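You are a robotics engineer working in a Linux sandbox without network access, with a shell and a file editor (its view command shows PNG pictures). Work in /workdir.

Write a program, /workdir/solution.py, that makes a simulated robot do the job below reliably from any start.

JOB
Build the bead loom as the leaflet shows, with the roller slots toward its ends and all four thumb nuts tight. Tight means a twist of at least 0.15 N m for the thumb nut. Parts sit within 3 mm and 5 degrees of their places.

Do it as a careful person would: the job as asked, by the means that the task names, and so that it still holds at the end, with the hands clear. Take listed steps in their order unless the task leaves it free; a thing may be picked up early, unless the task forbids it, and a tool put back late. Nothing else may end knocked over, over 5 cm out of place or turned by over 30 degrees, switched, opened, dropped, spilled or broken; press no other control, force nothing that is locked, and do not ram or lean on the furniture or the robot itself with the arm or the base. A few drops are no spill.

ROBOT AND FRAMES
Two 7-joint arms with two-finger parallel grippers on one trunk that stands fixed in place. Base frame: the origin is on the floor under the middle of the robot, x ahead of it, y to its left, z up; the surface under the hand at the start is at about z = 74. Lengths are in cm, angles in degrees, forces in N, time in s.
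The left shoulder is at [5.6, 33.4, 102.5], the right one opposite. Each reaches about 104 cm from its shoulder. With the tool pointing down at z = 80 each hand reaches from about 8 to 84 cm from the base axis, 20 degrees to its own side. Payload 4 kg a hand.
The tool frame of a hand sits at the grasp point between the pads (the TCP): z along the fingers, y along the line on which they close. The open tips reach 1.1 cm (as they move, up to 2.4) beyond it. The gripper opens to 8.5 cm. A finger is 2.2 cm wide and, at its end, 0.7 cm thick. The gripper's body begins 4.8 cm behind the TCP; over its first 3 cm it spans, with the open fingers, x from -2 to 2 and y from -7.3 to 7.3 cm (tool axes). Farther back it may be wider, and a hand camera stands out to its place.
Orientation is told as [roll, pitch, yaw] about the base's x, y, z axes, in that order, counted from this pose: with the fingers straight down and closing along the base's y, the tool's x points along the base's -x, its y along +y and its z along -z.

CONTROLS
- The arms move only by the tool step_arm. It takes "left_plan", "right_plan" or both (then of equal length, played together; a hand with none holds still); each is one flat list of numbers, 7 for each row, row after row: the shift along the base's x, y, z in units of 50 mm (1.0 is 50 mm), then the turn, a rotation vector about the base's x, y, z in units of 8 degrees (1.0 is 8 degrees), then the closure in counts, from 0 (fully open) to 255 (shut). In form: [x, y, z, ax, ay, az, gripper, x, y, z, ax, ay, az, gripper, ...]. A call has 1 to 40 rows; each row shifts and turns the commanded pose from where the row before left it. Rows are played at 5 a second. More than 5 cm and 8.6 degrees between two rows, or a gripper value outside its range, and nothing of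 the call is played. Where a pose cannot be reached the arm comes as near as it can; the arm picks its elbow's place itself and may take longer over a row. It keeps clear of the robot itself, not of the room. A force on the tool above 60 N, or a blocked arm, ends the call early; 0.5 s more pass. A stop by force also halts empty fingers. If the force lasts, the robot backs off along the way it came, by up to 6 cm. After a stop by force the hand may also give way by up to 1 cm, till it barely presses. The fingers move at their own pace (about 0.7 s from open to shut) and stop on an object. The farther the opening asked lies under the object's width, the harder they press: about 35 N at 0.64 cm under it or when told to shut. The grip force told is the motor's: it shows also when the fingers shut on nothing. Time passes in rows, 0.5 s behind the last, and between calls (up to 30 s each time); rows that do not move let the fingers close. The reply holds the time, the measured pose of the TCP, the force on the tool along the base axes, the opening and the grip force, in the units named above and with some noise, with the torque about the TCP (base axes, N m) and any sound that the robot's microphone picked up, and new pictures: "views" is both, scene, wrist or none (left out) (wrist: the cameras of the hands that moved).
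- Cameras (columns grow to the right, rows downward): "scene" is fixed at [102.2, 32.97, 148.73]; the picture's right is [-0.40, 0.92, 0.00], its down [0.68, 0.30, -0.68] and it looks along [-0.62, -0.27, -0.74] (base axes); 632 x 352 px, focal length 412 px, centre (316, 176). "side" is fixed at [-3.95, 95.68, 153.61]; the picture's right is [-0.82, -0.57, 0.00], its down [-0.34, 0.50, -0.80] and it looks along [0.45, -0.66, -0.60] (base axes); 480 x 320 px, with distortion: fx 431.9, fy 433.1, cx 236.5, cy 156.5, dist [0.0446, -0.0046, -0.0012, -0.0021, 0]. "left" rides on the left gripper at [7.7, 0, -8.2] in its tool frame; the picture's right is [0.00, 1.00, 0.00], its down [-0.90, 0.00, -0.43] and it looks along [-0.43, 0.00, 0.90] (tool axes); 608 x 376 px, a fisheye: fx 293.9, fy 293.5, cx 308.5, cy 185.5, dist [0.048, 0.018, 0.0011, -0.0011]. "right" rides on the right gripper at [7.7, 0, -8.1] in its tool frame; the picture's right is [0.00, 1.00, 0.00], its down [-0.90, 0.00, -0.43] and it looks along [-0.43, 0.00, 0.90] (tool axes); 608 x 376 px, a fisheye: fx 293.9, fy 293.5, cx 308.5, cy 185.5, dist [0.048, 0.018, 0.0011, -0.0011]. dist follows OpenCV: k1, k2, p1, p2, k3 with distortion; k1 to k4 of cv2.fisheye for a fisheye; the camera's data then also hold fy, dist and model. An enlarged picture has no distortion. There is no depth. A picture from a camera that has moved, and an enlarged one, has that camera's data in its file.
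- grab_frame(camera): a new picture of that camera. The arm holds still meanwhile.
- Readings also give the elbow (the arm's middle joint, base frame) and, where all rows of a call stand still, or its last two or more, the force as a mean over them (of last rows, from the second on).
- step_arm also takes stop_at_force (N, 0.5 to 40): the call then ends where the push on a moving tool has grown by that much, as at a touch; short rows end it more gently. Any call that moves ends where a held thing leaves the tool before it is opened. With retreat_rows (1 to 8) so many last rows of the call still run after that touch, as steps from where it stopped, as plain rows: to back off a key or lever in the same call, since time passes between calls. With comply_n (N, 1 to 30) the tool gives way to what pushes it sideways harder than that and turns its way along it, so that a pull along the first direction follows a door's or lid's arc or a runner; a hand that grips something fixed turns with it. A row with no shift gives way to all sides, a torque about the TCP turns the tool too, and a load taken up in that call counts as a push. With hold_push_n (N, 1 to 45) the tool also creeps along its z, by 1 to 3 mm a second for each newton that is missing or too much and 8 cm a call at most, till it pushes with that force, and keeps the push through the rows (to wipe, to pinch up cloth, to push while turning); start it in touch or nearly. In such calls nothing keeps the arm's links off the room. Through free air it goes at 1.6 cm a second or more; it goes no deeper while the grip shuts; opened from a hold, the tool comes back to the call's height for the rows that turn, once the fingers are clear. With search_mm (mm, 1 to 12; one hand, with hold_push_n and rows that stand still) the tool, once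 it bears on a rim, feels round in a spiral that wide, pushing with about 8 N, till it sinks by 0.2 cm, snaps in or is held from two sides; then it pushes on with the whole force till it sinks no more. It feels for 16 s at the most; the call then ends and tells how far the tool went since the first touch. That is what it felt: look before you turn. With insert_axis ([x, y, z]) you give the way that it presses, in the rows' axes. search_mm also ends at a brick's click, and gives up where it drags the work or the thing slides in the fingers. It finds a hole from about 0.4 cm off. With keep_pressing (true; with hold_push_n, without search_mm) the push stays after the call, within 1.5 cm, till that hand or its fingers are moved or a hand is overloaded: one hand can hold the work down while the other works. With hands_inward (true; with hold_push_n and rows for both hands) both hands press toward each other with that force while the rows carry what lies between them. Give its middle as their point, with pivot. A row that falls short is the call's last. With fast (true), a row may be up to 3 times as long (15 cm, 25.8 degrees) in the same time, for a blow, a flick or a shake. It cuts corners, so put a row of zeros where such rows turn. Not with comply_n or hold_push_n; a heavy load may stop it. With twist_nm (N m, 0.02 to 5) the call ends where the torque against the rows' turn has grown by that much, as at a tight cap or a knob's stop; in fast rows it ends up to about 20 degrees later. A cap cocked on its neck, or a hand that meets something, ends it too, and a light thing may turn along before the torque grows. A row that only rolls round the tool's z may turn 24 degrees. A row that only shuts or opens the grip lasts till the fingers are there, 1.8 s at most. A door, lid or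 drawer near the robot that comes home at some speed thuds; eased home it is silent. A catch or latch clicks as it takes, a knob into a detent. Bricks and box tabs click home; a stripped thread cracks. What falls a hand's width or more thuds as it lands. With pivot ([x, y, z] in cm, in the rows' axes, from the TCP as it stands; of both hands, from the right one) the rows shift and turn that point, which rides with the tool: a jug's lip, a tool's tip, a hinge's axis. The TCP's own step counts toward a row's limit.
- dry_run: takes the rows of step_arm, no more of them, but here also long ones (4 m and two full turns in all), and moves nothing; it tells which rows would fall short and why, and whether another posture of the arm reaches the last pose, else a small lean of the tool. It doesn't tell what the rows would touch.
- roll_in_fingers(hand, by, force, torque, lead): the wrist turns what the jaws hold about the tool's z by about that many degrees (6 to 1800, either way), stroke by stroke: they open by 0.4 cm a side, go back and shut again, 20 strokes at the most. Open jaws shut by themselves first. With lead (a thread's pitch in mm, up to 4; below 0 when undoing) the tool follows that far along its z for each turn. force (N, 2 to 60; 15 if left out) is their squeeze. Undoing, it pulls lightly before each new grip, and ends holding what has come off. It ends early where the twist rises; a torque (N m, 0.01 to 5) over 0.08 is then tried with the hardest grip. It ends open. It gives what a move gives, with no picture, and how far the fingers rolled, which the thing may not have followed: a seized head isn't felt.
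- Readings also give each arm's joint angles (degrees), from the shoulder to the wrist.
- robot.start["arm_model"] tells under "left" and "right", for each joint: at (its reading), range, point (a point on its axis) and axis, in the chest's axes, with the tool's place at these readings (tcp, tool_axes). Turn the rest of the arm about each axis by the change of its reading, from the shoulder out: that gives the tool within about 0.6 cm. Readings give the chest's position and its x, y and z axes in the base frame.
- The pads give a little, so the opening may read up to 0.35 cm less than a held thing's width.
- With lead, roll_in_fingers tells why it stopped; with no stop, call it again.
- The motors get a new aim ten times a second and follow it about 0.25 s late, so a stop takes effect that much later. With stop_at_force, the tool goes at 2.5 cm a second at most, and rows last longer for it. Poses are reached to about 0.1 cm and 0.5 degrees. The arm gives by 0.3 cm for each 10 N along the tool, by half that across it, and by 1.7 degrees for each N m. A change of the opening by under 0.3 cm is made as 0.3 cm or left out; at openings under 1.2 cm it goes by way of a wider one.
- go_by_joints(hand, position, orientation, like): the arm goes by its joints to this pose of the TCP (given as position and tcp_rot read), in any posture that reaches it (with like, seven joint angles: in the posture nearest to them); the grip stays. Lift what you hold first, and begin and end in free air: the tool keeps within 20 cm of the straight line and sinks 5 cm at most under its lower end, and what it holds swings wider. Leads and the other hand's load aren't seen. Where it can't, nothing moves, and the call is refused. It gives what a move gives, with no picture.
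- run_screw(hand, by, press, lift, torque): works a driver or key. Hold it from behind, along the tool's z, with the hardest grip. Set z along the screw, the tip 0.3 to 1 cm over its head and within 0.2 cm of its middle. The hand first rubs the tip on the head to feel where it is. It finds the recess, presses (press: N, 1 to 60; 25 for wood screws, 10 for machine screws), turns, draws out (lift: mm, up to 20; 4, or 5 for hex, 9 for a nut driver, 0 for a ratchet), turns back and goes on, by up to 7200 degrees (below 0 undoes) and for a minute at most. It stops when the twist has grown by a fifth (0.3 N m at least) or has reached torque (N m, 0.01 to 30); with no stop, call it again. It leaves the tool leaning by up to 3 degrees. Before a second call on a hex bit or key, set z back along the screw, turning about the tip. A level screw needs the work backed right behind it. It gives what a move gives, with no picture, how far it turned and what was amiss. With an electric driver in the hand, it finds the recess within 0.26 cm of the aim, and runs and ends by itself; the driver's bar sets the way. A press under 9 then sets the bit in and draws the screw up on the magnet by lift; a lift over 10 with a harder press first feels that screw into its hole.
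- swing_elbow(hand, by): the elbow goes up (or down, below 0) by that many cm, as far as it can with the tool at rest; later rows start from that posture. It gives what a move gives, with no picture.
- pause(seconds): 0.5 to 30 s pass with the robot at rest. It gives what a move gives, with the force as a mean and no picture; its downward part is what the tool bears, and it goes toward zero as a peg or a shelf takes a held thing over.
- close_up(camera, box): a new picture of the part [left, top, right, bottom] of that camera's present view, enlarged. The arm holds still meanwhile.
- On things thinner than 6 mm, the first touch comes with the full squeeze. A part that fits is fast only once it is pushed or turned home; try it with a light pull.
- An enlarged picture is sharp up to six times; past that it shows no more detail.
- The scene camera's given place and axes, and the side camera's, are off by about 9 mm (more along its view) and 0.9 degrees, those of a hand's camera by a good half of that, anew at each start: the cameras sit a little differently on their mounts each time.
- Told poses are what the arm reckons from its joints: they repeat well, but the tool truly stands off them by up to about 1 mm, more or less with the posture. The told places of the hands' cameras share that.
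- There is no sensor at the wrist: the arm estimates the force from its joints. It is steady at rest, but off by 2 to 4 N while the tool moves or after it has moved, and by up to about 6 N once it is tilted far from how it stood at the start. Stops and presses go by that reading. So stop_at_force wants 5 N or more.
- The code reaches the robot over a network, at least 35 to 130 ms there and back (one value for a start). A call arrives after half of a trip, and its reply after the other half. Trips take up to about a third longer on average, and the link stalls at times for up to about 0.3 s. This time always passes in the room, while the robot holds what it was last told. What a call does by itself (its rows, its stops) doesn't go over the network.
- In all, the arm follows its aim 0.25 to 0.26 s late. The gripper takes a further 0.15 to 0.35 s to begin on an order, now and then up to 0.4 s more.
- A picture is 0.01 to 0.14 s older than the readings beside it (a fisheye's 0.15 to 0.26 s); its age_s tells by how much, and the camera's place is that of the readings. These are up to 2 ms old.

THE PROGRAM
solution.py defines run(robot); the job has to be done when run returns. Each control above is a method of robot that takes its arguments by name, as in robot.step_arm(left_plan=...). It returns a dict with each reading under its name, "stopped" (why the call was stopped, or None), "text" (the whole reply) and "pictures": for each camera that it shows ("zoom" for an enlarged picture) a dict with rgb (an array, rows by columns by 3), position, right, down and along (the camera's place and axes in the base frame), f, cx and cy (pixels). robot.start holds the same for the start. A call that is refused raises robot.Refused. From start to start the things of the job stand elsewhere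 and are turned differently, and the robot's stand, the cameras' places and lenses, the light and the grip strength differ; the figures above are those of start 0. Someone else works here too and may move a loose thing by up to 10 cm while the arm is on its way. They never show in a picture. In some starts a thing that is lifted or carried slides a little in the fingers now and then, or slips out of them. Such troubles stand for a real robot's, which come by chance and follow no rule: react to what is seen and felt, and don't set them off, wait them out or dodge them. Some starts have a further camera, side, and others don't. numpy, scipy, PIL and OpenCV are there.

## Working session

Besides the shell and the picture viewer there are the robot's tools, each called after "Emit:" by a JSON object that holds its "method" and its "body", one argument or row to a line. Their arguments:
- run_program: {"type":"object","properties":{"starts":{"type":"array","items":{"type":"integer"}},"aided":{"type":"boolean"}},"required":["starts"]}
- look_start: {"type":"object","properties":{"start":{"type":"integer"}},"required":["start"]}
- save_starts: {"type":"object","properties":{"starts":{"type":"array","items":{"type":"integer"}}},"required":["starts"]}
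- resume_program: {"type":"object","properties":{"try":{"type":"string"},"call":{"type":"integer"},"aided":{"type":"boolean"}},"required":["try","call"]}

Start 0 reads:
clock: 0.0
left_position: [45.14, 30.33, 107.92]
left_tcp_rot: [0.0, -0.1, 0.0]
left_contact_force: [0.0, 0.0, 0.0]
left_wrist_torque: [0.0, 0.0, 0.0]
left_grip_width: 8.5
left_finger_force: 0.0
left_joint angles: [-46.1, 30.1, -81.1, 86.3, 29.7, 88.7, 145.6]
left_elbow: [19.49, 48.51, 139.2]
right_position: [37.63, -1.48, 98.46]
right_tcp_rot: [0.1, 0.0, 0.0]
right_contact_force: [0.0, 0.0, 0.0]
right_wrist_torque: [0.0, 0.0, 0.0]
right_grip_width: 8.5
right_finger_force: 0.1
right_joint angles: [42.7, 21.9, -2.9, 90.8, 1.1, 67.2, 134.2]
right_elbow: [17.91, -22.8, 141.5]
chest position: [-0.01, -0.0, 102.46]
chest axes: [[1.0, -0.0004, 0.0], [0.0004, 1.0, 0.0], [0.0, 0.0, 1.0]]
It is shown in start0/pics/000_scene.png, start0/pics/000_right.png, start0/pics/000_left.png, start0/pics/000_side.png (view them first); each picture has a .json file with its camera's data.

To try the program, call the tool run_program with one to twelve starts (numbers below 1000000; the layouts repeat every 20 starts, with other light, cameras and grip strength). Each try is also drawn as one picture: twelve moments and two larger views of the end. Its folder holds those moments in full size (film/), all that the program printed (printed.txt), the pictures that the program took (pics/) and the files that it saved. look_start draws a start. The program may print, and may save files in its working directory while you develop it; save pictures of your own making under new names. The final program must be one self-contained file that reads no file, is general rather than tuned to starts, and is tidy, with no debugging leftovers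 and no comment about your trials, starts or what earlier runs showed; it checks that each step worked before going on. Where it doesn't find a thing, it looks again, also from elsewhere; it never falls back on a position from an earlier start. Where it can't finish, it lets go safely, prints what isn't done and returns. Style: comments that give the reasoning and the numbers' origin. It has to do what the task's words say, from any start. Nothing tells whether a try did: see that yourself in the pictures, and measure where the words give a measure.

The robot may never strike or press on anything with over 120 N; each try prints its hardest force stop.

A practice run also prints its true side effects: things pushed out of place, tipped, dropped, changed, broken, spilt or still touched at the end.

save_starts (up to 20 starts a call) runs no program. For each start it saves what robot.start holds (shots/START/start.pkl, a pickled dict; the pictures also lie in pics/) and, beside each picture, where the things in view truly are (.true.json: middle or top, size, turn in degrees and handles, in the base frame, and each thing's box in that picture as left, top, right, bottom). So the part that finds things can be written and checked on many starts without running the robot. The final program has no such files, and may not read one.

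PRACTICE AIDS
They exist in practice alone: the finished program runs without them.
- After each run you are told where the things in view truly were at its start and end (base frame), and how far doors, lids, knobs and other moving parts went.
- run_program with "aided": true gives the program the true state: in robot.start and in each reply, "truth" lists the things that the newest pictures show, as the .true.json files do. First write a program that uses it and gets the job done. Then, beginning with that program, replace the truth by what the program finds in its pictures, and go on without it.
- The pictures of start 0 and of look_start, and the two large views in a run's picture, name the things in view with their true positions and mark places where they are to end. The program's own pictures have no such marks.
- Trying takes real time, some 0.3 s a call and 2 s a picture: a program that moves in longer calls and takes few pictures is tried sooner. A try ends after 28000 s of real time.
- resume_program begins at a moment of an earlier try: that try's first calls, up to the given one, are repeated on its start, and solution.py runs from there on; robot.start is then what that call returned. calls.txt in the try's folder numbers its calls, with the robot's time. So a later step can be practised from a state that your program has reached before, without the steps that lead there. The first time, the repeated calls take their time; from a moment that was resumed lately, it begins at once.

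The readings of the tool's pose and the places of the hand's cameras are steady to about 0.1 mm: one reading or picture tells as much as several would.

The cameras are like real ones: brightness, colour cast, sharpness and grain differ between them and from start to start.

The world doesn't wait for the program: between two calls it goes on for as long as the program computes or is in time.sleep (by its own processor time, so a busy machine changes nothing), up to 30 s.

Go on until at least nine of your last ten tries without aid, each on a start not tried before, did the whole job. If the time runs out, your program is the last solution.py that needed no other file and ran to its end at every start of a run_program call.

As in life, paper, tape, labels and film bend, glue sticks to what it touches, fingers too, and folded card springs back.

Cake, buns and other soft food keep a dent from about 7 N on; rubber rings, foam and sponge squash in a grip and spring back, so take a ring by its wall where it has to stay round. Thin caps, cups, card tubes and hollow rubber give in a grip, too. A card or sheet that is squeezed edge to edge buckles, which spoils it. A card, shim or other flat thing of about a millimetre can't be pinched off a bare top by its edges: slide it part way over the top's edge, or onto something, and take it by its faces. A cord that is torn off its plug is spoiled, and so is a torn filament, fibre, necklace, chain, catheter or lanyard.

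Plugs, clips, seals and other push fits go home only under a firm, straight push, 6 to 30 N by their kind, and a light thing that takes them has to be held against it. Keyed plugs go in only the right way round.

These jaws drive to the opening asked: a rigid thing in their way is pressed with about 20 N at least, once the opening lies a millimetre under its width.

```bash
cd /workdir; ls -laR . | head -100; nproc; free -g; python3 -c "import cv2, scipy, numpy; print(cv2.__version__, scipy.__version__, numpy.__version__)"
```

```text
.:
total 16
drwxr-xr-x  4 agent agent 4096 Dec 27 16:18 .
drwxr-xr-x 22 root  root  4096 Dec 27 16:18 ..
drwxr-xr-x  2 agent agent 4096 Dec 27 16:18 pics
drwxr-xr-x  3 agent agent 4096 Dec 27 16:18 start0

./pics:
total 8
drwxr-xr-x 2 agent agent 4096 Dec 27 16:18 .
drwxr-xr-x 4 agent agent 4096 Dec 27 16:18 ..

./start0:
total 12
drwxr-xr-x 3 agent agent 4096 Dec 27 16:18 .
drwxr-xr-x 4 agent agent 4096 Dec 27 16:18 ..
drwxr-xr-x 2 agent agent 4096 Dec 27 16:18 pics

./start0/pics:
total 1200
drwxr-xr-x 2 agent agent   4096 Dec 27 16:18 .
drwxr-xr-x 3 agent agent   4096 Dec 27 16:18 ..
-rw-r--r-- 1 agent agent    266 Jan  1  1970 000_left.json
-rw-r--r-- 1 agent agent 296846 Jan  1  1970 000_left.png
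-rw-r--r-- 1 agent agent    267 Jan  1  1970 000_right.json
-rw-r--r-- 1 agent agent 332540 Jan  1  1970 000_right.png
-rw-r--r-- 1 agent agent    196 Jan  1  1970 000_scene.json
-rw-r--r-- 1 agent agent 342597 Jan  1  1970 000_scene.png
-rw-r--r-- 1 agent agent    276 Jan  1  1970 000_side.json
-rw-r--r-- 1 agent agent 223860 Jan  1  1970 000_side.png
2
               total        used        free      shared  buff/cache   available
Mem:               3           0           3           0           0           3
Swap:              0           0           0
4.12.0 1.16.1 2.3.5
```

View /workdir/start0/pics/000_scene.png

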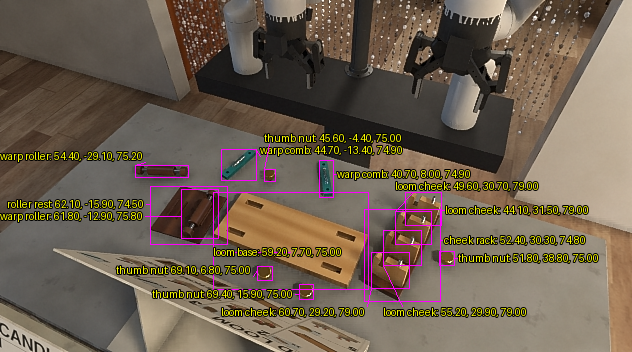

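View /workdir/start0/pics/000_right.png

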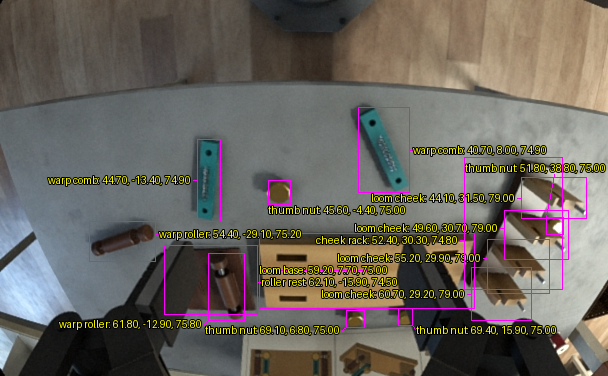

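View /workdir/start0/pics/000_left.png

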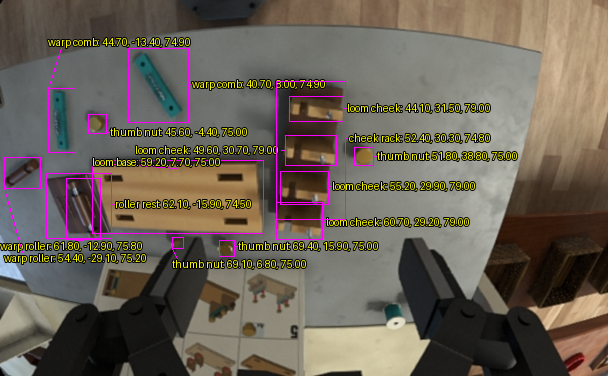

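View /workdir/start0/pics/000_side.png

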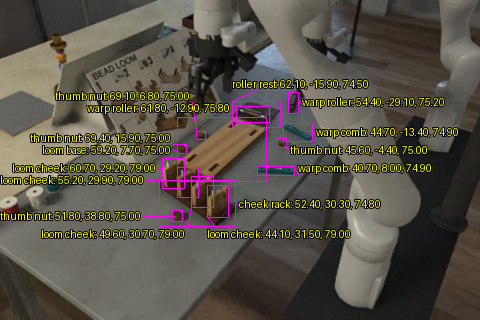

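Emit:
{"method": "save_starts", "body": {
  "starts": [0,1,2,3,4,5,6,7,8,9,10,11,12,13,14,15,16,17,18,19]
}}

```text
shots/0: start.pkl, pics/000_scene.true.json, pics/000_right.true.json, pics/000_left.true.json, pics/000_side.true.json
shots/1: start.pkl, pics/000_scene.true.json, pics/000_right.true.json, pics/000_left.true.json, pics/000_side.true.json
shots/2: start.pkl, pics/000_scene.true.json, pics/000_right.true.json, pics/000_left.true.json, pics/000_side.true.json
shots/3: start.pkl, pics/000_scene.true.json, pics/000_right.true.json, pics/000_left.true.json, pics/000_side.true.json
shots/4: start.pkl, pics/000_scene.true.json, pics/000_right.true.json, pics/000_left.true.json, pics/000_side.true.json
shots/5: start.pkl, pics/000_scene.true.json, pics/000_right.true.json, pics/000_left.true.json, pics/000_side.true.json
shots/6: start.pkl, pics/000_scene.true.json, pics/000_right.true.json, pics/000_left.true.json, pics/000_side.true.json
shots/7: start.pkl, pics/000_scene.true.json, pics/000_right.true.json, pics/000_left.true.json, pics/000_side.true.json
shots/8: start.pkl, pics/000_scene.true.json, pics/000_right.true.json, pics/000_left.true.json, pics/000_side.true.json
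shots/9: start.pkl, pics/000_scene.true.json, pics/000_right.true.json, pics/000_left.true.json, pics/000_side.true.json
shots/10: start.pkl, pics/000_scene.true.json, pics/000_right.true.json, pics/000_left.true.json, pics/000_side.true.json
shots/11: start.pkl, pics/000_scene.true.json, pics/000_right.true.json, pics/000_left.true.json, pics/000_side.true.json
shots/12: start.pkl, pics/000_scene.true.json, pics/000_right.true.json, pics/000_left.true.json, pics/000_side.true.json
shots/13: start.pkl, pics/000_scene.true.json, pics/000_right.true.json, pics/000_left.true.json, pics/000_side.true.json
shots/14: start.pkl, pics/000_scene.true.json, pics/000_right.true.json, pics/000_left.true.json, pics/000_side.true.json
shots/15: start.pkl, pics/000_scene.true.json, pics/000_right.true.json, pics/000_left.true.json, pics/000_side.true.json
shots/16: start.pkl, pics/000_scene.true.json, pics/000_right.true.json, pics/000_left.true.json, pics/000_side.true.json
shots/17: start.pkl, pics/000_scene.true.json, pics/000_right.true.json, pics/000_left.true.json, pics/000_side.true.json
shots/18: start.pkl, pics/000_scene.true.json, pics/000_right.true.json, pics/000_left.true.json, pics/000_side.true.json
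shots/19: start.pkl, pics/000_scene.true.json, pics/000_right.true.json, pics/000_left.true.json, pics/000_side.true.json
```

```bash
cd /workdir; cat start0/pics/*.json; ls -R shots | head -40
```

```text
{"position": [37.43, 30.4, 116.03], "right": [-0.0008, 1.0, -0.0009], "down": [0.9014, 0.0012, 0.433], "along": [0.433, -0.0005, -0.9014], "f": 293.9, "cx": 308.5, "cy": 185.5, "fy": 293.5, "dist": [0.048, 0.018, 0.0011, -0.0011], "model": "fisheye", "age_s": 0.227}{"position": [29.92, -1.52, 106.65], "right": [0.0003, 1.0, 0.0008], "down": [0.9021, -0.0006, 0.4315], "along": [0.4315, 0.0006, -0.9021], "f": 293.9, "cx": 308.5, "cy": 185.5, "fy": 293.5, "dist": [0.048, 0.018, 0.0011, -0.0011], "model": "fisheye", "age_s": 0.244}{"position": [102.2, 32.97, 148.73], "right": [-0.4007, 0.9162, 0.0], "down": [0.6755, 0.2955, -0.6755], "along": [-0.6189, -0.2707, -0.7373], "f": 412.3, "cx": 316.0, "cy": 176.0, "age_s": 0.042}{"position": [-3.95, 95.68, 153.61], "right": [-0.825, -0.5651, 0.0], "down": [-0.3403, 0.4967, -0.7984], "along": [0.4512, -0.6587, -0.6021], "f": 431.9, "cx": 236.5, "cy": 156.5, "fy": 433.1, "dist": [0.0446, -0.0046, -0.0012, -0.0021, 0], "model": "radial", "age_s": 0.024}shots:
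0
1
10
11
12
13
14
15
16
17
18
19
2
3
4
5
6
7
8
9

shots/0:
pics
start.pkl

shots/0/pics:
000_left.json
000_left.png
000_left.true.json
000_right.json
000_right.png
000_right.true.json
000_scene.json
000_scene.png
000_scene.true.json
000_side.json
000_side.png
000_side.true.json
```

```bash
cd /workdir; cat shots/0/pics/000_scene.true.json; echo; python3 -c "
import pickle
s=pickle.load(open('shots/0/start.pkl','rb'))
for k,v in s.items():
    if k=='pictures':
        for c,p in v.items(): print(c,{a:(b if a!='rgb' else b.shape) for a,b in p.items()})
    else: print(k,':',v)
"
```

```text
{"time_s": 0.0, "things": [{"name": "loom base", "centre": [59.2, 7.7, 75.0], "size": [30.0, 12.4, 2.0], "yaw": 90.0, "tilt": 0, "foot_top_z": [74.0, 76.0], "box": [213, 192, 368, 289]}, {"name": "loom cheek", "centre": [44.1, 31.5, 79.0], "size": [6.4, 1.2, 9.0], "yaw": -98.0, "tilt": 0, "foot_top_z": [74.4, 83.5], "box": [405, 192, 441, 225]}, {"name": "loom cheek", "centre": [49.6, 30.7, 79.0], "size": [6.4, 1.2, 9.0], "yaw": -98.0, "tilt": 0, "foot_top_z": [74.4, 83.5], "box": [395, 211, 431, 244]}, {"name": "loom cheek", "centre": [55.2, 29.9, 79.0], "size": [6.4, 1.2, 9.0], "yaw": -98.0, "tilt": 0, "foot_top_z": [74.4, 83.5], "box": [383, 230, 421, 265]}, {"name": "loom cheek", "centre": [60.7, 29.2, 79.0], "size": [6.4, 1.2, 9.0], "yaw": -98.0, "tilt": 0, "foot_top_z": [74.4, 83.5], "box": [371, 252, 409, 288]}, {"name": "warp roller", "centre": [61.8, -12.9, 75.8], "size": [2.4, 12.0, 2.3], "yaw": -85.0, "tilt": 0, "foot_top_z": [74.6, 76.9], "box": [181, 189, 218, 238]}, {"name": "warp comb", "centre": [40.7, 8.0, 74.9], "size": [2.0, 10.6, 1.8], "yaw": -61.0, "tilt": 0, "foot_top_z": [74.0, 75.8], "box": [319, 160, 333, 197]}, {"name": "warp roller", "centre": [54.4, -29.1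, 75.2], "size": [2.4, 12.0, 2.3], "yaw": -160.0, "tilt": 0, "foot_top_z": [74.0, 76.3], "box": [135, 165, 188, 177]}, {"name": "warp comb", "centre": [44.7, -13.4, 74.9], "size": [2.0, 10.6, 1.8], "yaw": 78.0, "tilt": 0, "foot_top_z": [74.0, 75.8], "box": [221, 149, 256, 180]}, {"name": "thumb nut", "centre": [51.8, 38.8, 75.0], "size": [2.7, 2.7, 2.0], "yaw": -146.0, "tilt": 0, "foot_top_z": [74.0, 76.0], "box": [439, 251, 454, 265]}, {"name": "thumb nut", "centre": [69.4, 15.9, 75.0], "size": [2.7, 2.7, 2.0], "yaw": 61.0, "tilt": 0, "foot_top_z": [74.0, 76.0], "box": [299, 284, 313, 299]}, {"name": "thumb nut", "centre": [45.6, -4.4, 75.0], "size": [2.7, 2.7, 2.0], "yaw": -65.0, "tilt": 0, "foot_top_z": [74.0, 76.0], "box": [264, 169, 275, 181]}, {"name": "thumb nut", "centre": [69.1, 6.8, 75.0], "size": [2.7, 2.7, 2.0], "yaw": 139.0, "tilt": 0, "foot_top_z": [74.0, 76.0], "box": [257, 266, 272, 280]}, {"name": "cheek rack", "centre": [52.4, 30.3, 74.8], "size": [7.2, 22.0, 1.7], "yaw": -98.0, "tilt": 0, "foot_top_z": [74.0, 75.7], "box": [364, 209, 440, 301]}, {"name": "roller rest", "centre": [62.1, -15.9, 74.5], "size": [12.0, 13.0, 1.0], "yaw": -85.0, "tilt": 0, "foot_top_z": [74.0, 75.0], "box": [150, 186, 227, 244]}]}
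stopped : None
text : clock: 0.0
left_position: [45.14, 30.33, 107.92]
left_tcp_rot: [0.0, -0.1, 0.0]
left_contact_force: [0.0, 0.0, 0.0]
left_wrist_torque: [0.0, 0.0, 0.0]
left_grip_width: 8.5
left_finger_force: 0.0
left_joint angles: [-46.1, 30.1, -81.1, 86.3, 29.7, 88.7, 145.6]
left_elbow: [19.49, 48.51, 139.2]
right_position: [37.63, -1.48, 98.46]
right_tcp_rot: [0.1, 0.0, 0.0]
right_contact_force: [0.0, 0.0, 0.0]
right_wrist_torque: [0.0, 0.0, 0.0]
right_grip_width: 8.5
right_finger_force: 0.1
right_joint angles: [42.7, 21.9, -2.9, 90.8, 1.1, 67.2, 134.2]
right_elbow: [17.91, -22.8, 141.5]
chest position: [-0.01, -0.0, 102.46]
chest axes: [[1.0, -0.0004, 0.0], [0.0004, 1.0, 0.0], [0.0, 0.0, 1.0]]
clock : 0.0
left_position : [45.14, 30.33, 107.92]
left_tcp_rot : [0.0, -0.1, 0.0]
left_contact_force : [0.0, 0.0, 0.0]
left_wrist_torque : [0.0, 0.0, 0.0]
left_grip_width : 8.5
left_finger_force : 0.0
left_joint angles : [-46.1, 30.1, -81.1, 86.3, 29.7, 88.7, 145.6]
left_elbow : [19.49, 48.51, 139.2]
right_position : [37.63, -1.48, 98.46]
right_tcp_rot : [0.1, 0.0, 0.0]
right_contact_force : [0.0, 0.0, 0.0]
right_wrist_torque : [0.0, 0.0, 0.0]
right_grip_width : 8.5
right_finger_force : 0.1
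right_joint angles : [42.7, 21.9, -2.9, 90.8, 1.1, 67.2, 134.2]
right_elbow : [17.91, -22.8, 141.5]
chest position : [-0.01, -0.0, 102.46]
chest axes : [[1.0, -0.0004, 0.0], [0.0004, 1.0, 0.0], [0.0, 0.0, 1.0]]
scene {'position': array([102.2 ,  32.97, 148.73]), 'right': array([-0.4007,  0.9162,  0.    ]), 'down': array([ 0.6755,  0.2955, -0.6755]), 'along': array([-0.6189, -0.2707, -0.7373]), 'f': 412.3, 'cx': 316.0, 'cy': 176.0, 'age_s': 0.042, 'rgb': (352, 632, 3)}
right {'position': array([ 29.92,  -1.52, 106.65]), 'right': array([3.e-04, 1.e+00, 8.e-04]), 'down': array([ 9.021e-01, -6.000e-04,  4.315e-01]), 'along': array([ 4.315e-01,  6.000e-04, -9.021e-01]), 'f': 293.9, 'cx': 308.5, 'cy': 185.5, 'fy': 293.5, 'dist': array([ 0.048 ,  0.018 ,  0.0011, -0.0011]), 'model': 'fisheye', 'age_s': 0.244, 'rgb': (376, 608, 3)}
left {'position': array([ 37.43,  30.4 , 116.03]), 'right': array([-8.e-04,  1.e+00, -9.e-04]), 'down': array([0.9014, 0.0012, 0.433 ]), 'along': array([ 4.330e-01, -5.000e-04, -9.014e-01]), 'f': 293.9, 'cx': 308.5, 'cy': 185.5, 'fy': 293.5, 'dist': array([ 0.048 ,  0.018 ,  0.0011, -0.0011]), 'model': 'fisheye', 'age_s': 0.227, 'rgb': (376, 608, 3)}
side {'position': array([ -3.95,  95.68, 153.61]), 'right': array([-0.825 , -0.5651,  0.    ]), 'down': array([-0.3403,  0.4967, -0.7984]), 'along': array([ 0.4512, -0.6587, -0.6021]), 'f': 431.9, 'cx': 236.5, 'cy': 156.5, 'fy': 433.1, 'dist': array([ 0.0446, -0.0046, -0.0012, -0.0021,  0.    ]), 'model': 'radial', 'age_s': 0.024, 'rgb': (320, 480, 3)}
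arm_model : {'left': {'at': [-46.13, 30.08, -81.13, 86.26, 29.71, 88.75, 145.61], 'range': [[-175.0, 175.0], [-126.0, 126.0], [-175.0, 175.0], [2.0, 145.0], [-175.0, 175.0], [-117.0, 117.0], [-175.0, 175.0]], 'point': [[6.0, 33.0, -12.84], [5.61, 33.37, 0.0], [12.46, 41.42, 18.21], [19.46, 48.56, 36.73], [36.36, 36.34, 36.61], [45.1, 30.36, 36.39], [45.11, 30.34, 19.65]], 'axis': [[0.0, 0.0, -1.0], [-0.721, 0.693, 0.0], [0.3473, 0.3613, 0.8654], [0.4814, 0.7232, -0.4952], [0.8257, -0.5637, -0.0207], [0.5639, 0.8259, 0.0004], [0.0012, -0.0003, -1.0]], 'slides': [False, False, False, False, False, False, False], 'tcp': [45.13, 30.33, 5.44], 'tool_axes': [[-1.0, -0.0011, -0.0012], [-0.0011, 1.0, -0.0003], [0.0012, -0.0003, -1.0]]}, 'right': {'at': [42.68, 21.89, -2.86, 90.83, 1.07, 67.24, 134.23], 'range': [[-175.0, 175.0], [-126.0, 126.0], [-175.0, 175.0], [2.0, 145.0], [-175.0, 175.0], [-117.0, 117.0], [-175.0, 175.0]], 'point': [[6.0, -33.0, -12.84], [6.36, -33.4, 0.0], [12.56, -28.55, 19.52], [17.88, -22.78, 39.05], [30.83, -8.55, 31.02], [37.64, -1.53, 26.93], [37.62, -1.49, 10.19]], 'axis': [[0.0, 0.0, 1.0], [-0.6779, 0.7351, 0.0], [-0.2741, -0.2528, -0.9279], [-0.7111, 0.7028, 0.0186], [-0.6434, -0.6612, 0.3859], [-0.7163, 0.6978, 0.0014], [0.0002, -0.0018, 1.0]], 'slides': [False, False, False, False, False, False, False], 'tcp': [37.62, -1.47, -4.02], 'tool_axes': [[-1.0, 0.0003, 0.0002], [0.0003, 1.0, 0.0018], [-0.0002, 0.0018, -1.0]]}}
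```

```bash
cd /workdir; mkdir -p tmp; cat > sheet.py <<'E'
import pickle, cv2, numpy as np, sys
cam=sys.argv[1]; ids=[int(a) for a in sys.argv[2].split(',')]; cols=int(sys.argv[3]) if len(sys.argv)>3 else 3
ims=[]
for i in ids:
    s=pickle.load(open(f'shots/{i}/start.pkl','rb'))
    im=s['pictures'][cam]['rgb'][:,:,::-1].copy()
    cv2.putText(im,str(i),(5,20),0,0.7,(0,255,255),2)
    ims.append(im)
while len(ims)%cols: ims.append(np.zeros_like(ims[0]))
cv2.imwrite('tmp/sheet.png',np.vstack([np.hstack(ims[i:i+cols]) for i in range(0,len(ims),cols)]))
E
python3 sheet.py scene 0,1,2,3,4,5,6,7,8,9,10,11 3
python3 - <<'E'
import json,pickle,numpy as np
for i in range(20):
    s=pickle.load(open(f'/workdir/shots/{i}/start.pkl','rb'))
    th={}
    for c in ['scene','left','right','side']:
        for t in json.load(open(f'/workdir/shots/{i}/pics/000_{c}.true.json'))['things']:
            th[(t['name'],tuple(t['centre']))]=t
    print(i,s['left_position'],s['right_position'],s['chest position'],list(s['pictures']), s['pictures']['scene']['position'], s['pictures']['scene']['rgb'].shape, s['pictures']['left']['rgb'].shape, s['pictures']['left']['f'])
    print('   ',' | '.join(f"{t['name'].split()[-1]} {t['centre']} {t['yaw']:.0f}" for k,t in sorted(th.items())))
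E
```

```text
0 [45.14, 30.33, 107.92] [37.63, -1.48, 98.46] [-0.01, -0.0, 102.46] ['scene', 'right', 'left', 'side'] [102.2   32.97 148.73] (352, 632, 3) (376, 608, 3) 293.9
    rack [52.4, 30.3, 74.8] -98 | base [59.2, 7.7, 75.0] 90 | cheek [44.1, 31.5, 79.0] -98 | cheek [49.6, 30.7, 79.0] -98 | cheek [55.2, 29.9, 79.0] -98 | cheek [60.7, 29.2, 79.0] -98 | rest [62.1, -15.9, 74.5] -85 | nut [45.6, -4.4, 75.0] -65 | nut [51.8, 38.8, 75.0] -146 | nut [69.1, 6.8, 75.0] 139 | nut [69.4, 15.9, 75.0] 61 | comb [40.7, 8.0, 74.9] -61 | comb [44.7, -13.4, 74.9] 78 | roller [54.4, -29.1, 75.2] -160 | roller [61.8, -12.9, 75.8] -85
1 [51.39, 17.59, 102.69] [48.09, -25.28, 104.16] [-0.01, 0.0, 102.48] ['scene', 'right', 'left', 'side'] [ 99.21 -21.68 164.04] (352, 632, 3) (376, 608, 3) 293.9
    rack [59.2, 29.2, 74.8] -106 | base [62.2, 1.3, 75.0] -100 | cheek [51.2, 31.5, 79.0] -106 | cheek [56.5, 30.0, 79.0] -106 | cheek [61.9, 28.4, 79.0] -106 | cheek [67.3, 26.8, 79.0] -106 | rest [67.0, -26.5, 74.5] -90 | nut [44.3, -29.6, 75.0] -171 | nut [48.1, -7.1, 75.0] -22 | nut [74.3, -4.1, 75.0] -163 | nut [74.6, 22.5, 75.0] 129 | comb [48.0, -18.9, 74.9] -36 | comb [54.5, -41.1, 74.9] -168 | roller [69.9, -37.4, 75.5] 172 | roller [72.0, -22.4, 75.8] -9
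2 [41.81, 34.75, 107.94] [45.36, -7.44, 104.16] [-0.01, 0.01, 102.48] ['scene', 'right', 'left', 'side'] [ 66.43  71.36 147.35] (352, 632, 3) (376, 608, 3) 293.9
    rack [56.5, 37.5, 74.8] -88 | leaflet [76.2, 7.7, 87.3] -90 | base [51.5, 9.0, 75.0] -90 | cheek [48.2, 37.1, 79.0] -88 | cheek [53.7, 37.3, 79.0] -88 | cheek [59.3, 37.6, 79.0] -88 | cheek [64.9, 37.8, 79.0] -88 | rest [56.0, -19.0, 74.5] -99 | nut [31.3, 2.4, 75.0] 126 | nut [39.5, 23.0, 75.0] 123 | nut [49.3, 28.1, 75.0] 139 | nut [61.7, 7.8, 75.0] 39 | comb [38.0, -23.5, 74.9] 86 | comb [39.5, -5.6, 74.9] 21 | roller [38.6, 7.3, 75.2] 157 | roller [50.1, -31.1, 75.2] -127
3 [49.67, 22.23, 99.19] [51.55, -17.18, 100.75] [-0.01, -0.0, 102.48] ['scene', 'right', 'left', 'side'] [100.65  17.42 146.61] (352, 632, 3) (376, 608, 3) 293.9
    rack [44.1, 33.9, 74.8] -86 | leaflet [69.7, 12.9, 87.3] -89 | base [46.5, 4.0, 75.0] -90 | cheek [35.7, 33.4, 79.0] -86 | cheek [41.3, 33.7, 79.0] -86 | cheek [46.9, 34.1, 79.0] -86 | cheek [52.5, 34.5, 79.0] -86 | rest [52.0, -21.5, 74.5] -90 | nut [26.8, -3.5, 75.0] -145 | nut [32.7, -4.4, 75.0] 37 | nut [34.5, 6.9, 75.0] 61 | nut [39.4, -15.8, 75.0] -101 | comb [31.8, -14.0, 74.9] -3 | comb [33.2, -31.8, 74.9] 156 | roller [48.2, -37.2, 75.2] -106 | roller [55.7, -1.1, 75.2] -3
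4 [48.44, 24.58, 106.35] [45.0, -9.35, 107.75] [0.01, -0.01, 102.49] ['scene', 'right', 'left', 'side'] [ 92.51  25.3  159.94] (352, 632, 3) (376, 608, 3) 293.9
    rack [60.0, 23.3, 74.8] -87 | base [61.5, -1.0, 75.0] -90 | cheek [51.6, 22.8, 79.0] -87 | cheek [57.2, 23.2, 79.0] -87 | cheek [62.8, 23.5, 79.0] -87 | cheek [68.4, 23.8, 79.0] -87 | rest [67.0, -26.5, 74.5] -90 | nut [44.7, 7.3, 75.0] 160 | nut [48.2, -5.5, 75.0] -8 | nut [50.1, 2.6, 75.0] -111 | nut [59.7, 30.7, 75.0] -89 | comb [45.8, -21.0, 74.9] -110 | comb [56.3, -27.3, 74.9] 9 | roller [59.9, -38.9, 75.2] 98 | roller [68.0, -17.7, 75.2] 86
5 [49.35, 22.74, 102.63] [49.82, -21.78, 101.9] [-0.0, -0.01, 102.48] ['scene', 'right', 'left', 'side'] [114.59 -19.92 149.19] (352, 632, 3) (376, 608, 3) 293.9
    rack [58.1, 24.7, 74.8] -87 | leaflet [82.9, -1.0, 87.3] -90 | base [59.0, -0.8, 75.0] -113 | cheek [49.7, 24.3, 79.0] -87 | cheek [55.3, 24.6, 79.0] -87 | cheek [60.9, 24.9, 79.0] -87 | cheek [66.5, 25.2, 79.0] -87 | rest [62.0, -26.5, 74.5] -90 | nut [36.7, -8.2, 75.0] -98 | nut [39.4, 11.9, 75.0] 66 | nut [41.0, 20.9, 75.0] -169 | nut [43.9, -9.6, 75.0] -7 | comb [40.4, -32.5, 74.9] -176 | comb [42.5, -19.2, 74.9] 11 | roller [54.0, -38.0, 75.2] 62 | roller [79.8, -31.5, 75.2] 44
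6 [47.71, 26.06, 105.85] [53.12, -11.76, 98.81] [0.01, -0.0, 102.48] ['scene', 'right', 'left', 'side'] [ 97.17   9.07 147.15] (352, 632, 3) (376, 608, 3) 293.9
    rack [42.7, 28.3, 74.8] -95 | leaflet [71.1, -1.3, 87.3] -90 | base [48.3, 0.6, 75.0] -88 | cheek [34.3, 29.1, 79.0] -95 | cheek [39.9, 28.6, 79.0] -95 | cheek [45.5, 28.1, 79.0] -95 | cheek [51.0, 27.6, 79.0] -95 | rest [50.8, -23.8, 74.5] -103 | nut [26.8, 5.9, 75.0] 148 | nut [29.8, -0.2, 75.0] -161 | nut [33.4, 11.2, 75.0] -164 | nut [49.9, -36.0, 75.0] 75 | comb [31.6, -8.7, 74.9] -116 | comb [36.9, -33.7, 74.9] -135 | roller [44.9, -22.7, 75.8] 4 | roller [58.0, -2.0, 75.2] -2
7 [54.65, 24.87, 98.53] [42.45, -17.68, 108.14] [0.01, -0.01, 102.48] ['scene', 'right', 'left', 'side'] [ 88.64  17.44 163.01] (352, 632, 3) (376, 608, 3) 293.9
    rack [56.3, 28.8, 74.8] -100 | base [50.4, -2.8, 75.0] -90 | cheek [48.0, 30.2, 79.0] -100 | cheek [53.6, 29.3, 79.0] -100 | cheek [59.1, 28.3, 79.0] -100 | cheek [64.6, 27.4, 79.0] -100 | rest [57.0, -26.5, 74.5] -90 | spool [82.0, 39.0, 76.2] -180 | nut [33.0, 5.5, 75.0] 31 | nut [34.4, 17.0, 75.0] 144 | nut [37.4, -25.6, 75.0] 39 | nut [46.7, -25.6, 75.0] -95 | comb [35.5, -3.2, 74.9] -100 | comb [60.6, -5.9, 74.9] 171 | roller [39.7, -36.2, 75.2] -164 | roller [56.9, -39.7, 75.2] -112
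8 [49.6, 41.4, 107.97] [45.7, -5.4, 101.43] [-0.01, 0.01, 102.48] ['scene', 'right', 'left', 'side'] [  4.23  79.03 139.71] (352, 632, 3) (376, 608, 3) 293.9
    rack [46.8, 37.7, 74.8] -76 | leaflet [71.6, 0.0, 87.3] -89 | base [45.3, 6.9, 75.0] 86 | cheek [38.6, 35.6, 79.0] -76 | cheek [44.0, 37.0, 79.0] -76 | cheek [49.5, 38.4, 79.0] -76 | cheek [54.9, 39.7, 79.0] -76 | rest [53.0, -16.3, 74.5] -89 | nut [27.1, 23.4, 75.0] -85 | nut [27.4, -16.0, 75.0] -4 | nut [32.1, 4.1, 75.0] 67 | nut [32.5, 11.3, 75.0] -1 | comb [36.5, -11.3, 74.9] -91 | comb [37.2, -22.4, 74.9] -11 | roller [52.9, -13.3, 75.8] -89 | roller [61.4, -26.7, 75.2] 105
9 [48.87, 39.22, 103.97] [37.51, -2.95, 107.76] [-0.01, 0.01, 102.46] ['scene', 'right', 'left', 'side'] [  5.43  69.27 148.25] (352, 632, 3) (376, 608, 3) 293.9
    rack [51.3, 37.4, 74.8] -100 | base [44.0, 12.2, 75.0] 98 | cheek [43.0, 39.0, 79.0] -100 | cheek [48.5, 38.0, 79.0] -100 | cheek [54.0, 36.9, 79.0] -100 | cheek [59.5, 35.9, 79.0] -100 | rest [52.0, -16.5, 74.5] -90 | spool [77.0, 49.0, 76.2] 180 | nut [29.1, 21.7, 75.0] 113 | nut [30.1, 2.5, 75.0] 143 | nut [30.7, 35.3, 75.0] -41 | nut [56.2, 8.8, 75.0] -113 | comb [31.2, -7.8, 74.9] -73 | comb [56.5, -28.4, 74.9] -100 | roller [36.1, -29.7, 75.2] 93 | roller [37.0, -13.9, 75.2] -90
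10 [53.79, 32.38, 99.92] [44.66, -11.0, 108.71] [-0.0, -0.01, 102.48] ['scene', 'right', 'left', 'side'] [ 11.93  77.63 135.06] (352, 632, 3) (376, 608, 3) 293.9
    rack [43.2, 35.5, 74.8] -81 | leaflet [67.1, 12.8, 87.3] -91 | base [39.3, 8.8, 75.0] -86 | cheek [34.9, 34.2, 79.0] -81 | cheek [40.4, 35.1, 79.0] -81 | cheek [45.9, 35.9, 79.0] -81 | cheek [51.5, 36.8, 79.0] -81 | spool [72.0, 49.0, 76.2] 180 | nut [26.7, 26.1, 75.0] -92 | nut [27.9, -6.1, 75.0] -126 | nut [28.5, 2.3, 75.0] -120 | nut [51.2, -0.2, 75.0] 176 | comb [23.3, -11.4, 74.9] 178 | comb [32.9, -18.3, 74.9] -103 | roller [38.5, -30.7, 75.2] -13 | roller [50.8, -30.4, 75.2] 75
11 [42.77, 16.86, 106.91] [46.09, -28.75, 108.3] [-0.01, 0.01, 102.47] ['scene', 'right', 'left', 'side'] [ 61.07 -83.91 141.36] (352, 632, 3) (376, 608, 3) 293.9
    rack [61.2, 20.9, 74.8] -87 | base [58.3, -1.0, 75.0] 92 | cheek [52.8, 20.5, 79.0] -87 | cheek [58.4, 20.8, 79.0] -87 | cheek [64.0, 21.0, 79.0] -87 | cheek [69.6, 21.3, 79.0] -87 | rest [57.0, -31.5, 74.5] -90 | nut [37.6, 0.5, 75.0] 87 | nut [39.0, -20.8, 75.0] 133 | nut [43.2, 7.8, 75.0] -121 | nut [44.2, -10.9, 75.0] 50 | comb [39.4, -45.1, 74.9] 92 | comb [43.2, -37.6, 74.9] 88 | roller [39.9, -28.3, 75.2] 73 | roller [54.6, -20.9, 75.2] 78
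12 [49.97, 21.3, 102.56] [42.58, -17.42, 106.75] [0.01, -0.01, 102.48] ['scene', 'right', 'left', 'side'] [ 97.81  -2.63 157.49] (352, 632, 3) (376, 608, 3) 293.9
    rack [52.0, 23.2, 74.8] -79 | leaflet [71.6, -14.8, 87.3] -93 | base [46.0, -5.8, 75.0] -91 | cheek [43.7, 21.7, 79.0] -79 | cheek [49.2, 22.7, 79.0] -79 | cheek [54.7, 23.8, 79.0] -79 | cheek [60.2, 24.8, 79.0] -79 | rest [50.4, -30.4, 74.5] -80 | nut [30.5, -11.2, 75.0] 156 | nut [34.4, 18.9, 75.0] 139 | nut [36.1, 1.8, 75.0] -83 | nut [55.6, 5.9, 75.0] -95 | comb [33.8, -25.7, 74.9] -180 | comb [48.9, -45.6, 74.9] 75 | roller [34.9, -36.4, 75.2] 94 | roller [49.8, -27.4, 75.8] -80
13 [49.35, 22.64, 104.96] [44.95, -9.75, 105.53] [0.0, 0.01, 102.5] ['scene', 'right', 'left', 'side'] [ 30.2  -66.82 150.19] (352, 632, 3) (376, 608, 3) 293.9
    rack [59.7, 19.4, 74.8] -84 | leaflet [82.9, -6.0, 87.3] -90 | base [54.7, -4.0, 75.0] -86 | cheek [51.4, 18.5, 79.0] -84 | cheek [56.9, 19.1, 79.0] -84 | cheek [62.5, 19.7, 79.0] -84 | cheek [68.1, 20.2, 79.0] -84 | rest [61.5, -32.9, 74.5] -91 | nut [37.5, 1.1, 75.0] -129 | nut [41.4, -7.2, 75.0] -176 | nut [60.5, 28.0, 75.0] -44 | nut [67.2, 4.2, 75.0] 58 | comb [48.2, -25.4, 74.9] 60 | comb [67.5, -9.4, 74.9] 18 | roller [44.4, -39.5, 75.2] 59 | roller [67.2, -33.6, 75.8] -165
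14 [48.55, 24.44, 103.06] [50.61, -19.85, 105.09] [-0.01, 0.01, 102.48] ['scene', 'right', 'left', 'side'] [ 97.85 -96.77 164.09] (352, 632, 3) (376, 608, 3) 293.9
    rack [54.9, 25.4, 74.8] -62 | leaflet [77.9, -1.0, 87.3] -90 | base [50.3, -3.2, 75.0] 90 | cheek [47.5, 21.5, 79.0] -62 | cheek [52.4, 24.1, 79.0] -62 | cheek [57.4, 26.7, 79.0] -62 | cheek [62.3, 29.3, 79.0] -62 | rest [57.0, -26.5, 74.5] -90 | nut [32.3, -26.3, 75.0] 33 | nut [34.4, 22.8, 75.0] -104 | nut [35.8, -11.7, 75.0] 96 | nut [63.9, 3.9, 75.0] 179 | comb [41.6, -31.7, 74.9] -108 | comb [42.1, -22.4, 74.9] -91 | roller [40.9, -43.7, 75.2] 19 | roller [61.4, -7.4, 75.2] 179
15 [49.19, 23.15, 105.42] [44.31, -12.29, 107.14] [0.0, 0.02, 102.49] ['scene', 'right', 'left', 'side'] [ 14.04 -70.49 146.51] (352, 632, 3) (376, 608, 3) 293.9
    rack [54.1, 34.2, 74.8] -73 | leaflet [77.9, 4.0, 87.3] -90 | base [56.4, 5.7, 75.0] 76 | cheek [46.1, 31.8, 79.0] -73 | cheek [51.5, 33.4, 79.0] -73 | cheek [56.8, 35.0, 79.0] -73 | cheek [62.2, 36.7, 79.0] -73 | rest [59.1, -21.4, 74.5] -86 | nut [35.4, 11.4, 75.0] -102 | nut [41.6, -18.7, 75.0] -11 | nut [41.9, -4.6, 75.0] 41 | nut [42.8, 10.3, 75.0] -133 | comb [36.2, -4.1, 74.9] 168 | comb [41.8, -14.3, 74.9] -86 | roller [45.4, -35.7, 75.2] -43 | roller [47.6, -25.4, 75.5] -68
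16 [50.85, 19.19, 98.71] [50.6, -19.74, 101.97] [-0.01, 0.01, 102.48] ['scene', 'right', 'left', 'side'] [ -3.37  27.69 164.52] (352, 632, 3) (376, 608, 3) 293.9
    rack [43.6, 27.2, 74.8] -87 | leaflet [72.9, -1.0, 87.3] -90 | base [45.3, -1.4, 75.0] -90 | cheek [35.3, 26.7, 79.0] -87 | cheek [40.8, 27.0, 79.0] -87 | cheek [46.4, 27.3, 79.0] -87 | cheek [52.0, 27.7, 79.0] -87 | rest [54.4, -26.8, 74.5] -83 | nut [27.8, -0.3, 75.0] -21 | nut [29.2, 5.8, 75.0] 178 | nut [47.3, 17.4, 75.0] -77 | nut [60.2, 1.1, 75.0] 177 | comb [28.6, -18.4, 74.9] 135 | comb [42.0, -25.3, 74.9] -177 | roller [37.7, -40.2, 75.2] 151 | roller [59.0, -19.5, 75.7] -6
17 [48.72, 24.02, 106.76] [42.83, -16.84, 105.82] [0.01, 0.01, 102.48] ['scene', 'right', 'left', 'side'] [ 15.66  67.81 135.28] (352, 632, 3) (376, 608, 3) 293.9
    rack [47.9, 18.1, 74.8] -78 | leaflet [71.3, -8.0, 87.3] -91 | base [46.4, -4.8, 75.0] -92 | cheek [39.7, 16.3, 79.0] -78 | cheek [45.1, 17.5, 79.0] -78 | cheek [50.6, 18.6, 79.0] -78 | cheek [56.1, 19.8, 79.0] -78 | rest [52.0, -31.5, 74.5] -90 | nut [26.4, -19.2, 75.0] 38 | nut [31.9, -8.9, 75.0] -25 | nut [35.7, 28.7, 75.0] -178 | nut [41.5, -23.2, 75.0] -107 | comb [36.7, -11.7, 74.9] 178 | comb [38.7, -41.5, 74.9] -164 | roller [29.8, -30.1, 75.2] -179 | roller [56.2, -10.1, 75.2] 178
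18 [50.99, 18.85, 103.35] [48.37, -24.74, 100.49] [-0.0, 0.0, 102.47] ['scene', 'right', 'left', 'side'] [  4.99  99.82 153.33] (352, 632, 3) (376, 608, 3) 293.9
    rack [55.9, 29.1, 74.8] -68 | leaflet [77.9, -1.0, 87.3] -90 | base [51.5, -1.0, 75.0] -90 | cheek [48.1, 26.0, 79.0] -68 | cheek [53.3, 28.0, 79.0] -68 | cheek [58.5, 30.1, 79.0] -68 | cheek [63.7, 32.2, 79.0] -68 | rest [53.4, -28.8, 74.5] -98 | nut [35.1, 22.5, 75.0] -79 | nut [36.7, 11.6, 75.0] 9 | nut [38.5, 1.7, 75.0] -138 | nut [40.1, -19.0, 75.0] -58 | comb [41.0, -38.2, 74.9] -6 | comb [62.2, -9.7, 74.9] 169 | roller [42.7, -25.7, 75.5] 90 | roller [63.5, 6.4, 75.2] 179
19 [42.93, 16.44, 105.83] [49.3, -22.9, 102.09] [-0.01, 0.02, 102.47] ['scene', 'right', 'left', 'side'] [ -8.55  27.95 157.34] (352, 632, 3) (376, 608, 3) 293.9
    rack [44.4, 23.4, 74.8] -108 | leaflet [68.2, 2.1, 87.3] -87 | base [45.9, -7.4, 75.0] 83 | cheek [36.4, 26.0, 79.0] -108 | cheek [41.7, 24.3, 79.0] -108 | cheek [47.0, 22.6, 79.0] -108 | cheek [52.3, 20.8, 79.0] -108 | rest [57.7, -33.9, 74.5] -93 | nut [28.4, -34.6, 75.0] -146 | nut [28.4, 12.3, 75.0] -46 | nut [30.0, -20.4, 75.0] -140 | nut [41.8, 11.7, 75.0] 14 | comb [31.5, -28.2, 74.9] -109 | comb [44.6, -32.2, 74.9] -137 | roller [32.3, -46.5, 75.2] -123 | roller [62.6, -37.4, 75.8] -140
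```

View /workdir/tmp/sheet.png

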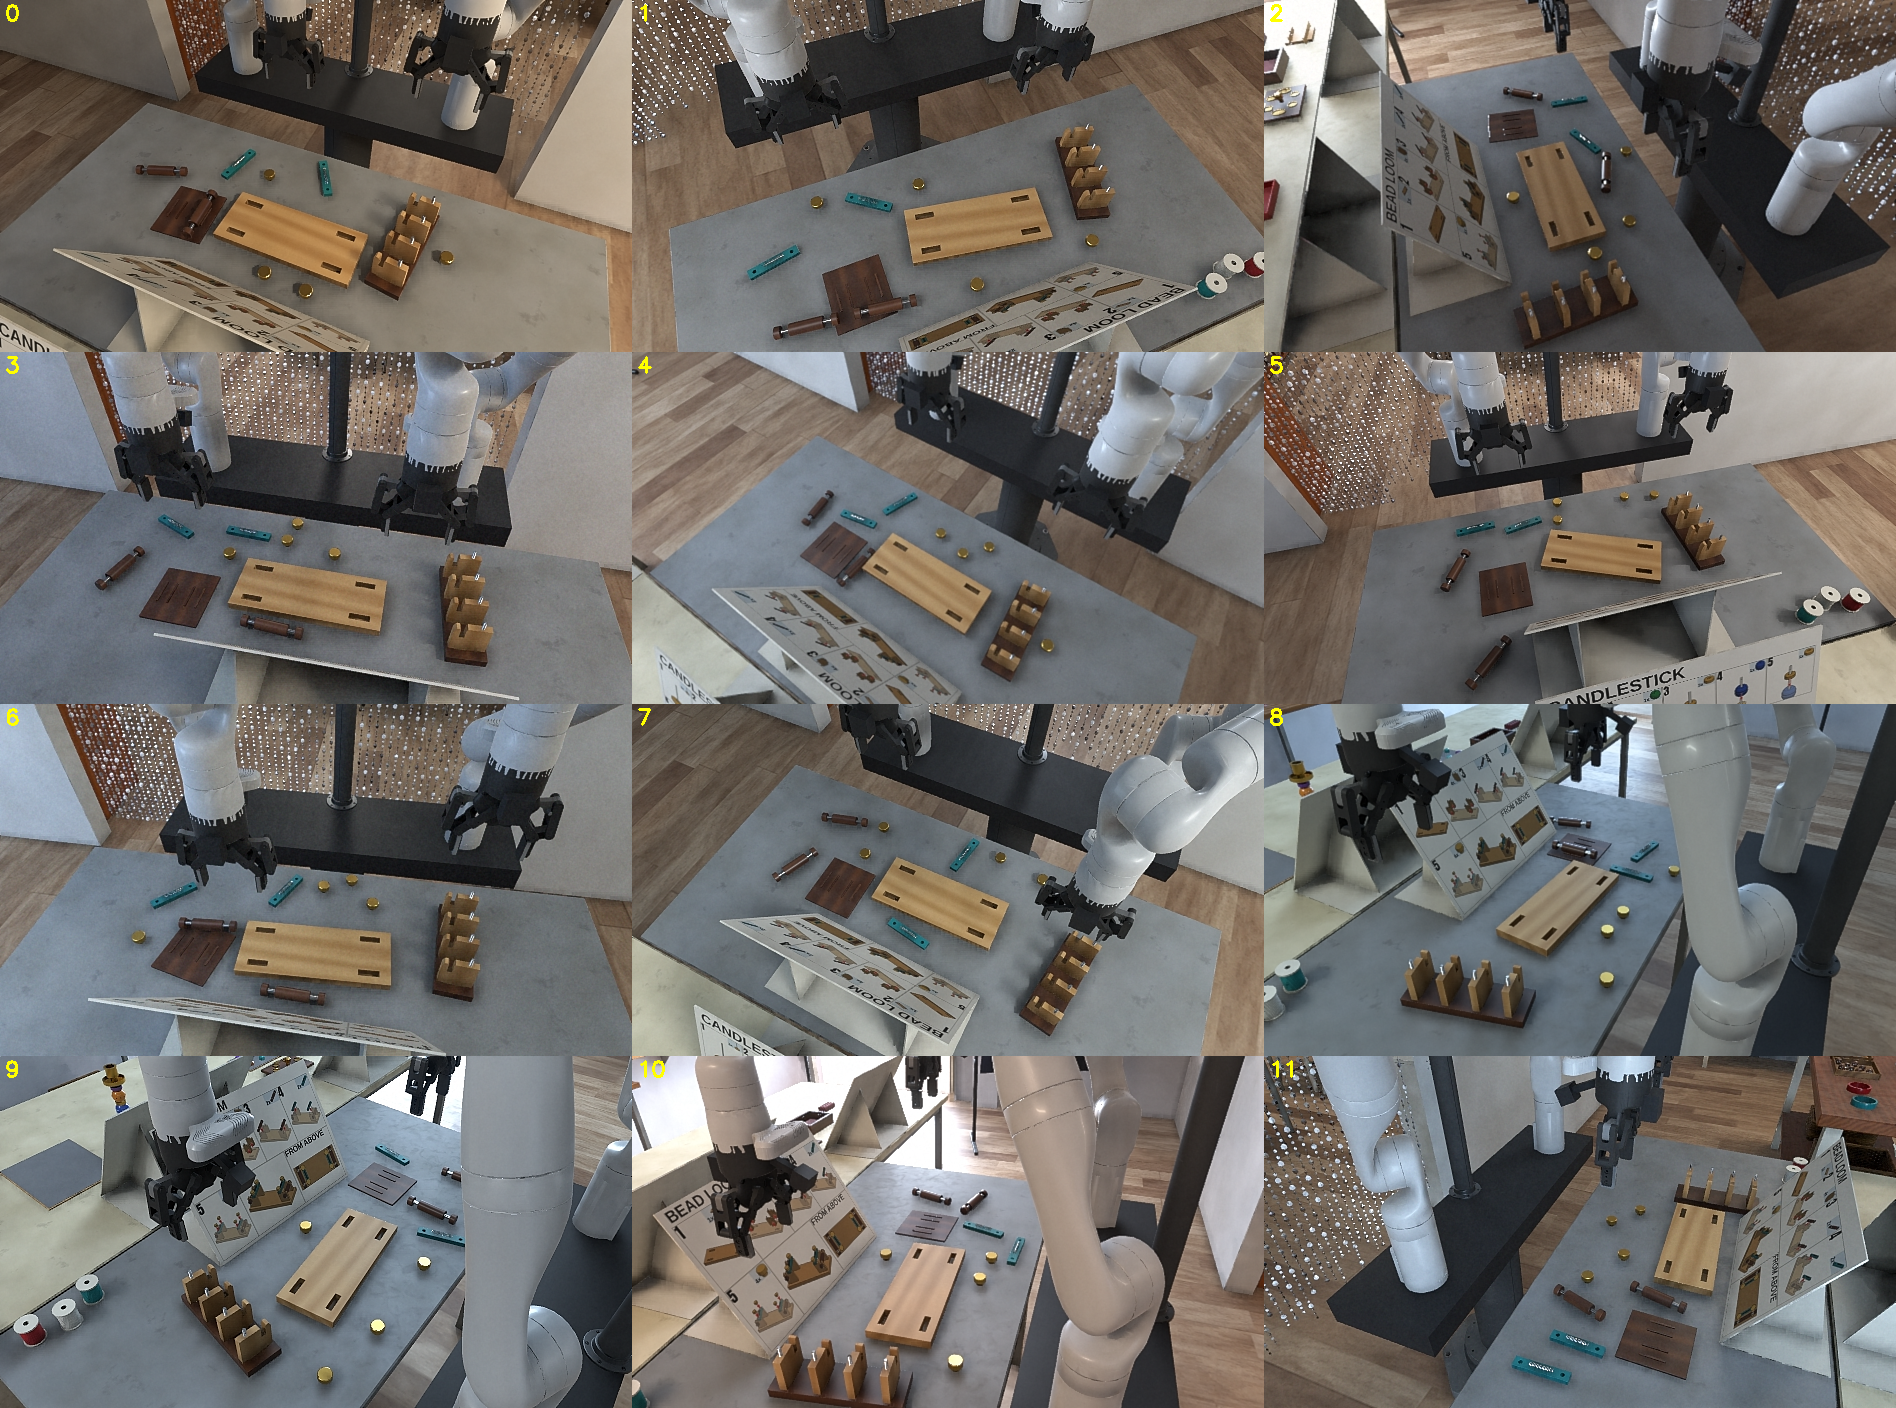

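```bash
cd /workdir; cat > explib.py <<'E'
import numpy as np, cv2, pickle
from scipy.spatial.transform import Rotation as Rot
R0=np.diag([-1.,1,-1])
def rpy(r,p,y): return Rot.from_euler('xyz',[r,p,y],degrees=True).as_matrix()@R0
class Arms:
    def __init__(s,robot):
        s.r=robot; s.last=robot.start
        s.p={h:np.array(robot.start[h+'_position'],float) for h in('left','right')}
        s.R={h:rpy(*robot.start[h+'_tcp_rot']) for h in('left','right')}
        s.g={'left':0,'right':0}
    def move(s,h,p=None,R=None,g=None,v=4.0,w=8.0,hold=0,**kw):
        p=s.p[h] if p is None else np.array(p,float); R=s.R[h] if R is None else R
        g=s.g[h] if g is None else g
        d=p-s.p[h]; rv=Rot.from_matrix(R@s.R[h].T).as_rotvec(degrees=True)
        n=int(max(1,np.ceil(np.linalg.norm(d)/v),np.ceil(np.linalg.norm(rv)/w)))
        rows=[list(d/n/5)+list(rv/n/8)+[g]]*n+[[0]*6+[g]]*hold
        while rows:
            o=s.r.step_arm(**{h+'_plan':[float(x) for r in rows[:40] for x in r]},**kw); rows=rows[40:]
            if o['stopped']: break
        s.p[h]=p; s.R[h]=R; s.g[h]=g; s.last=o
        if o['stopped']:
            print('STOP',o['stopped']); s.p[h]=np.array(o[h+'_position']); s.R[h]=rpy(*o[h+'_tcp_rot'])
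        return o
def save(name,pic):
    cv2.imwrite(name+'.png',pic['rgb'][:,:,::-1]); pickle.dump(pic,open(name+'.pkl','wb'))
E
cat explib.py > solution.py; cat >> solution.py <<'E'
def run(robot):
    A=Arms(robot)
    print([k for k in robot.start]); print(dir(robot))
    print(robot.start.get('truth'))
    A.move('right',[40,-30,105])
    o=A.move('left',[58,7,103],rpy(0,-33,0),hold=2)
    print(o['text'])
    p=robot.grab_frame(camera='left')['pictures']['left']; save('leaf',p)
    k=0
    for y in (30,110,190):
      for x in (100,200,300,400):
        o=robot.close_up(camera='left',box=[x,y,x+130,y+100]); save(f'z{k}',o['pictures']['zoom']); k+=1
    print(o['text']); print({a:b for a,b in o['pictures']['zoom'].items() if a!='rgb'}, o['pictures']['zoom']['rgb'].shape)
E
```

```text
(no output)
```

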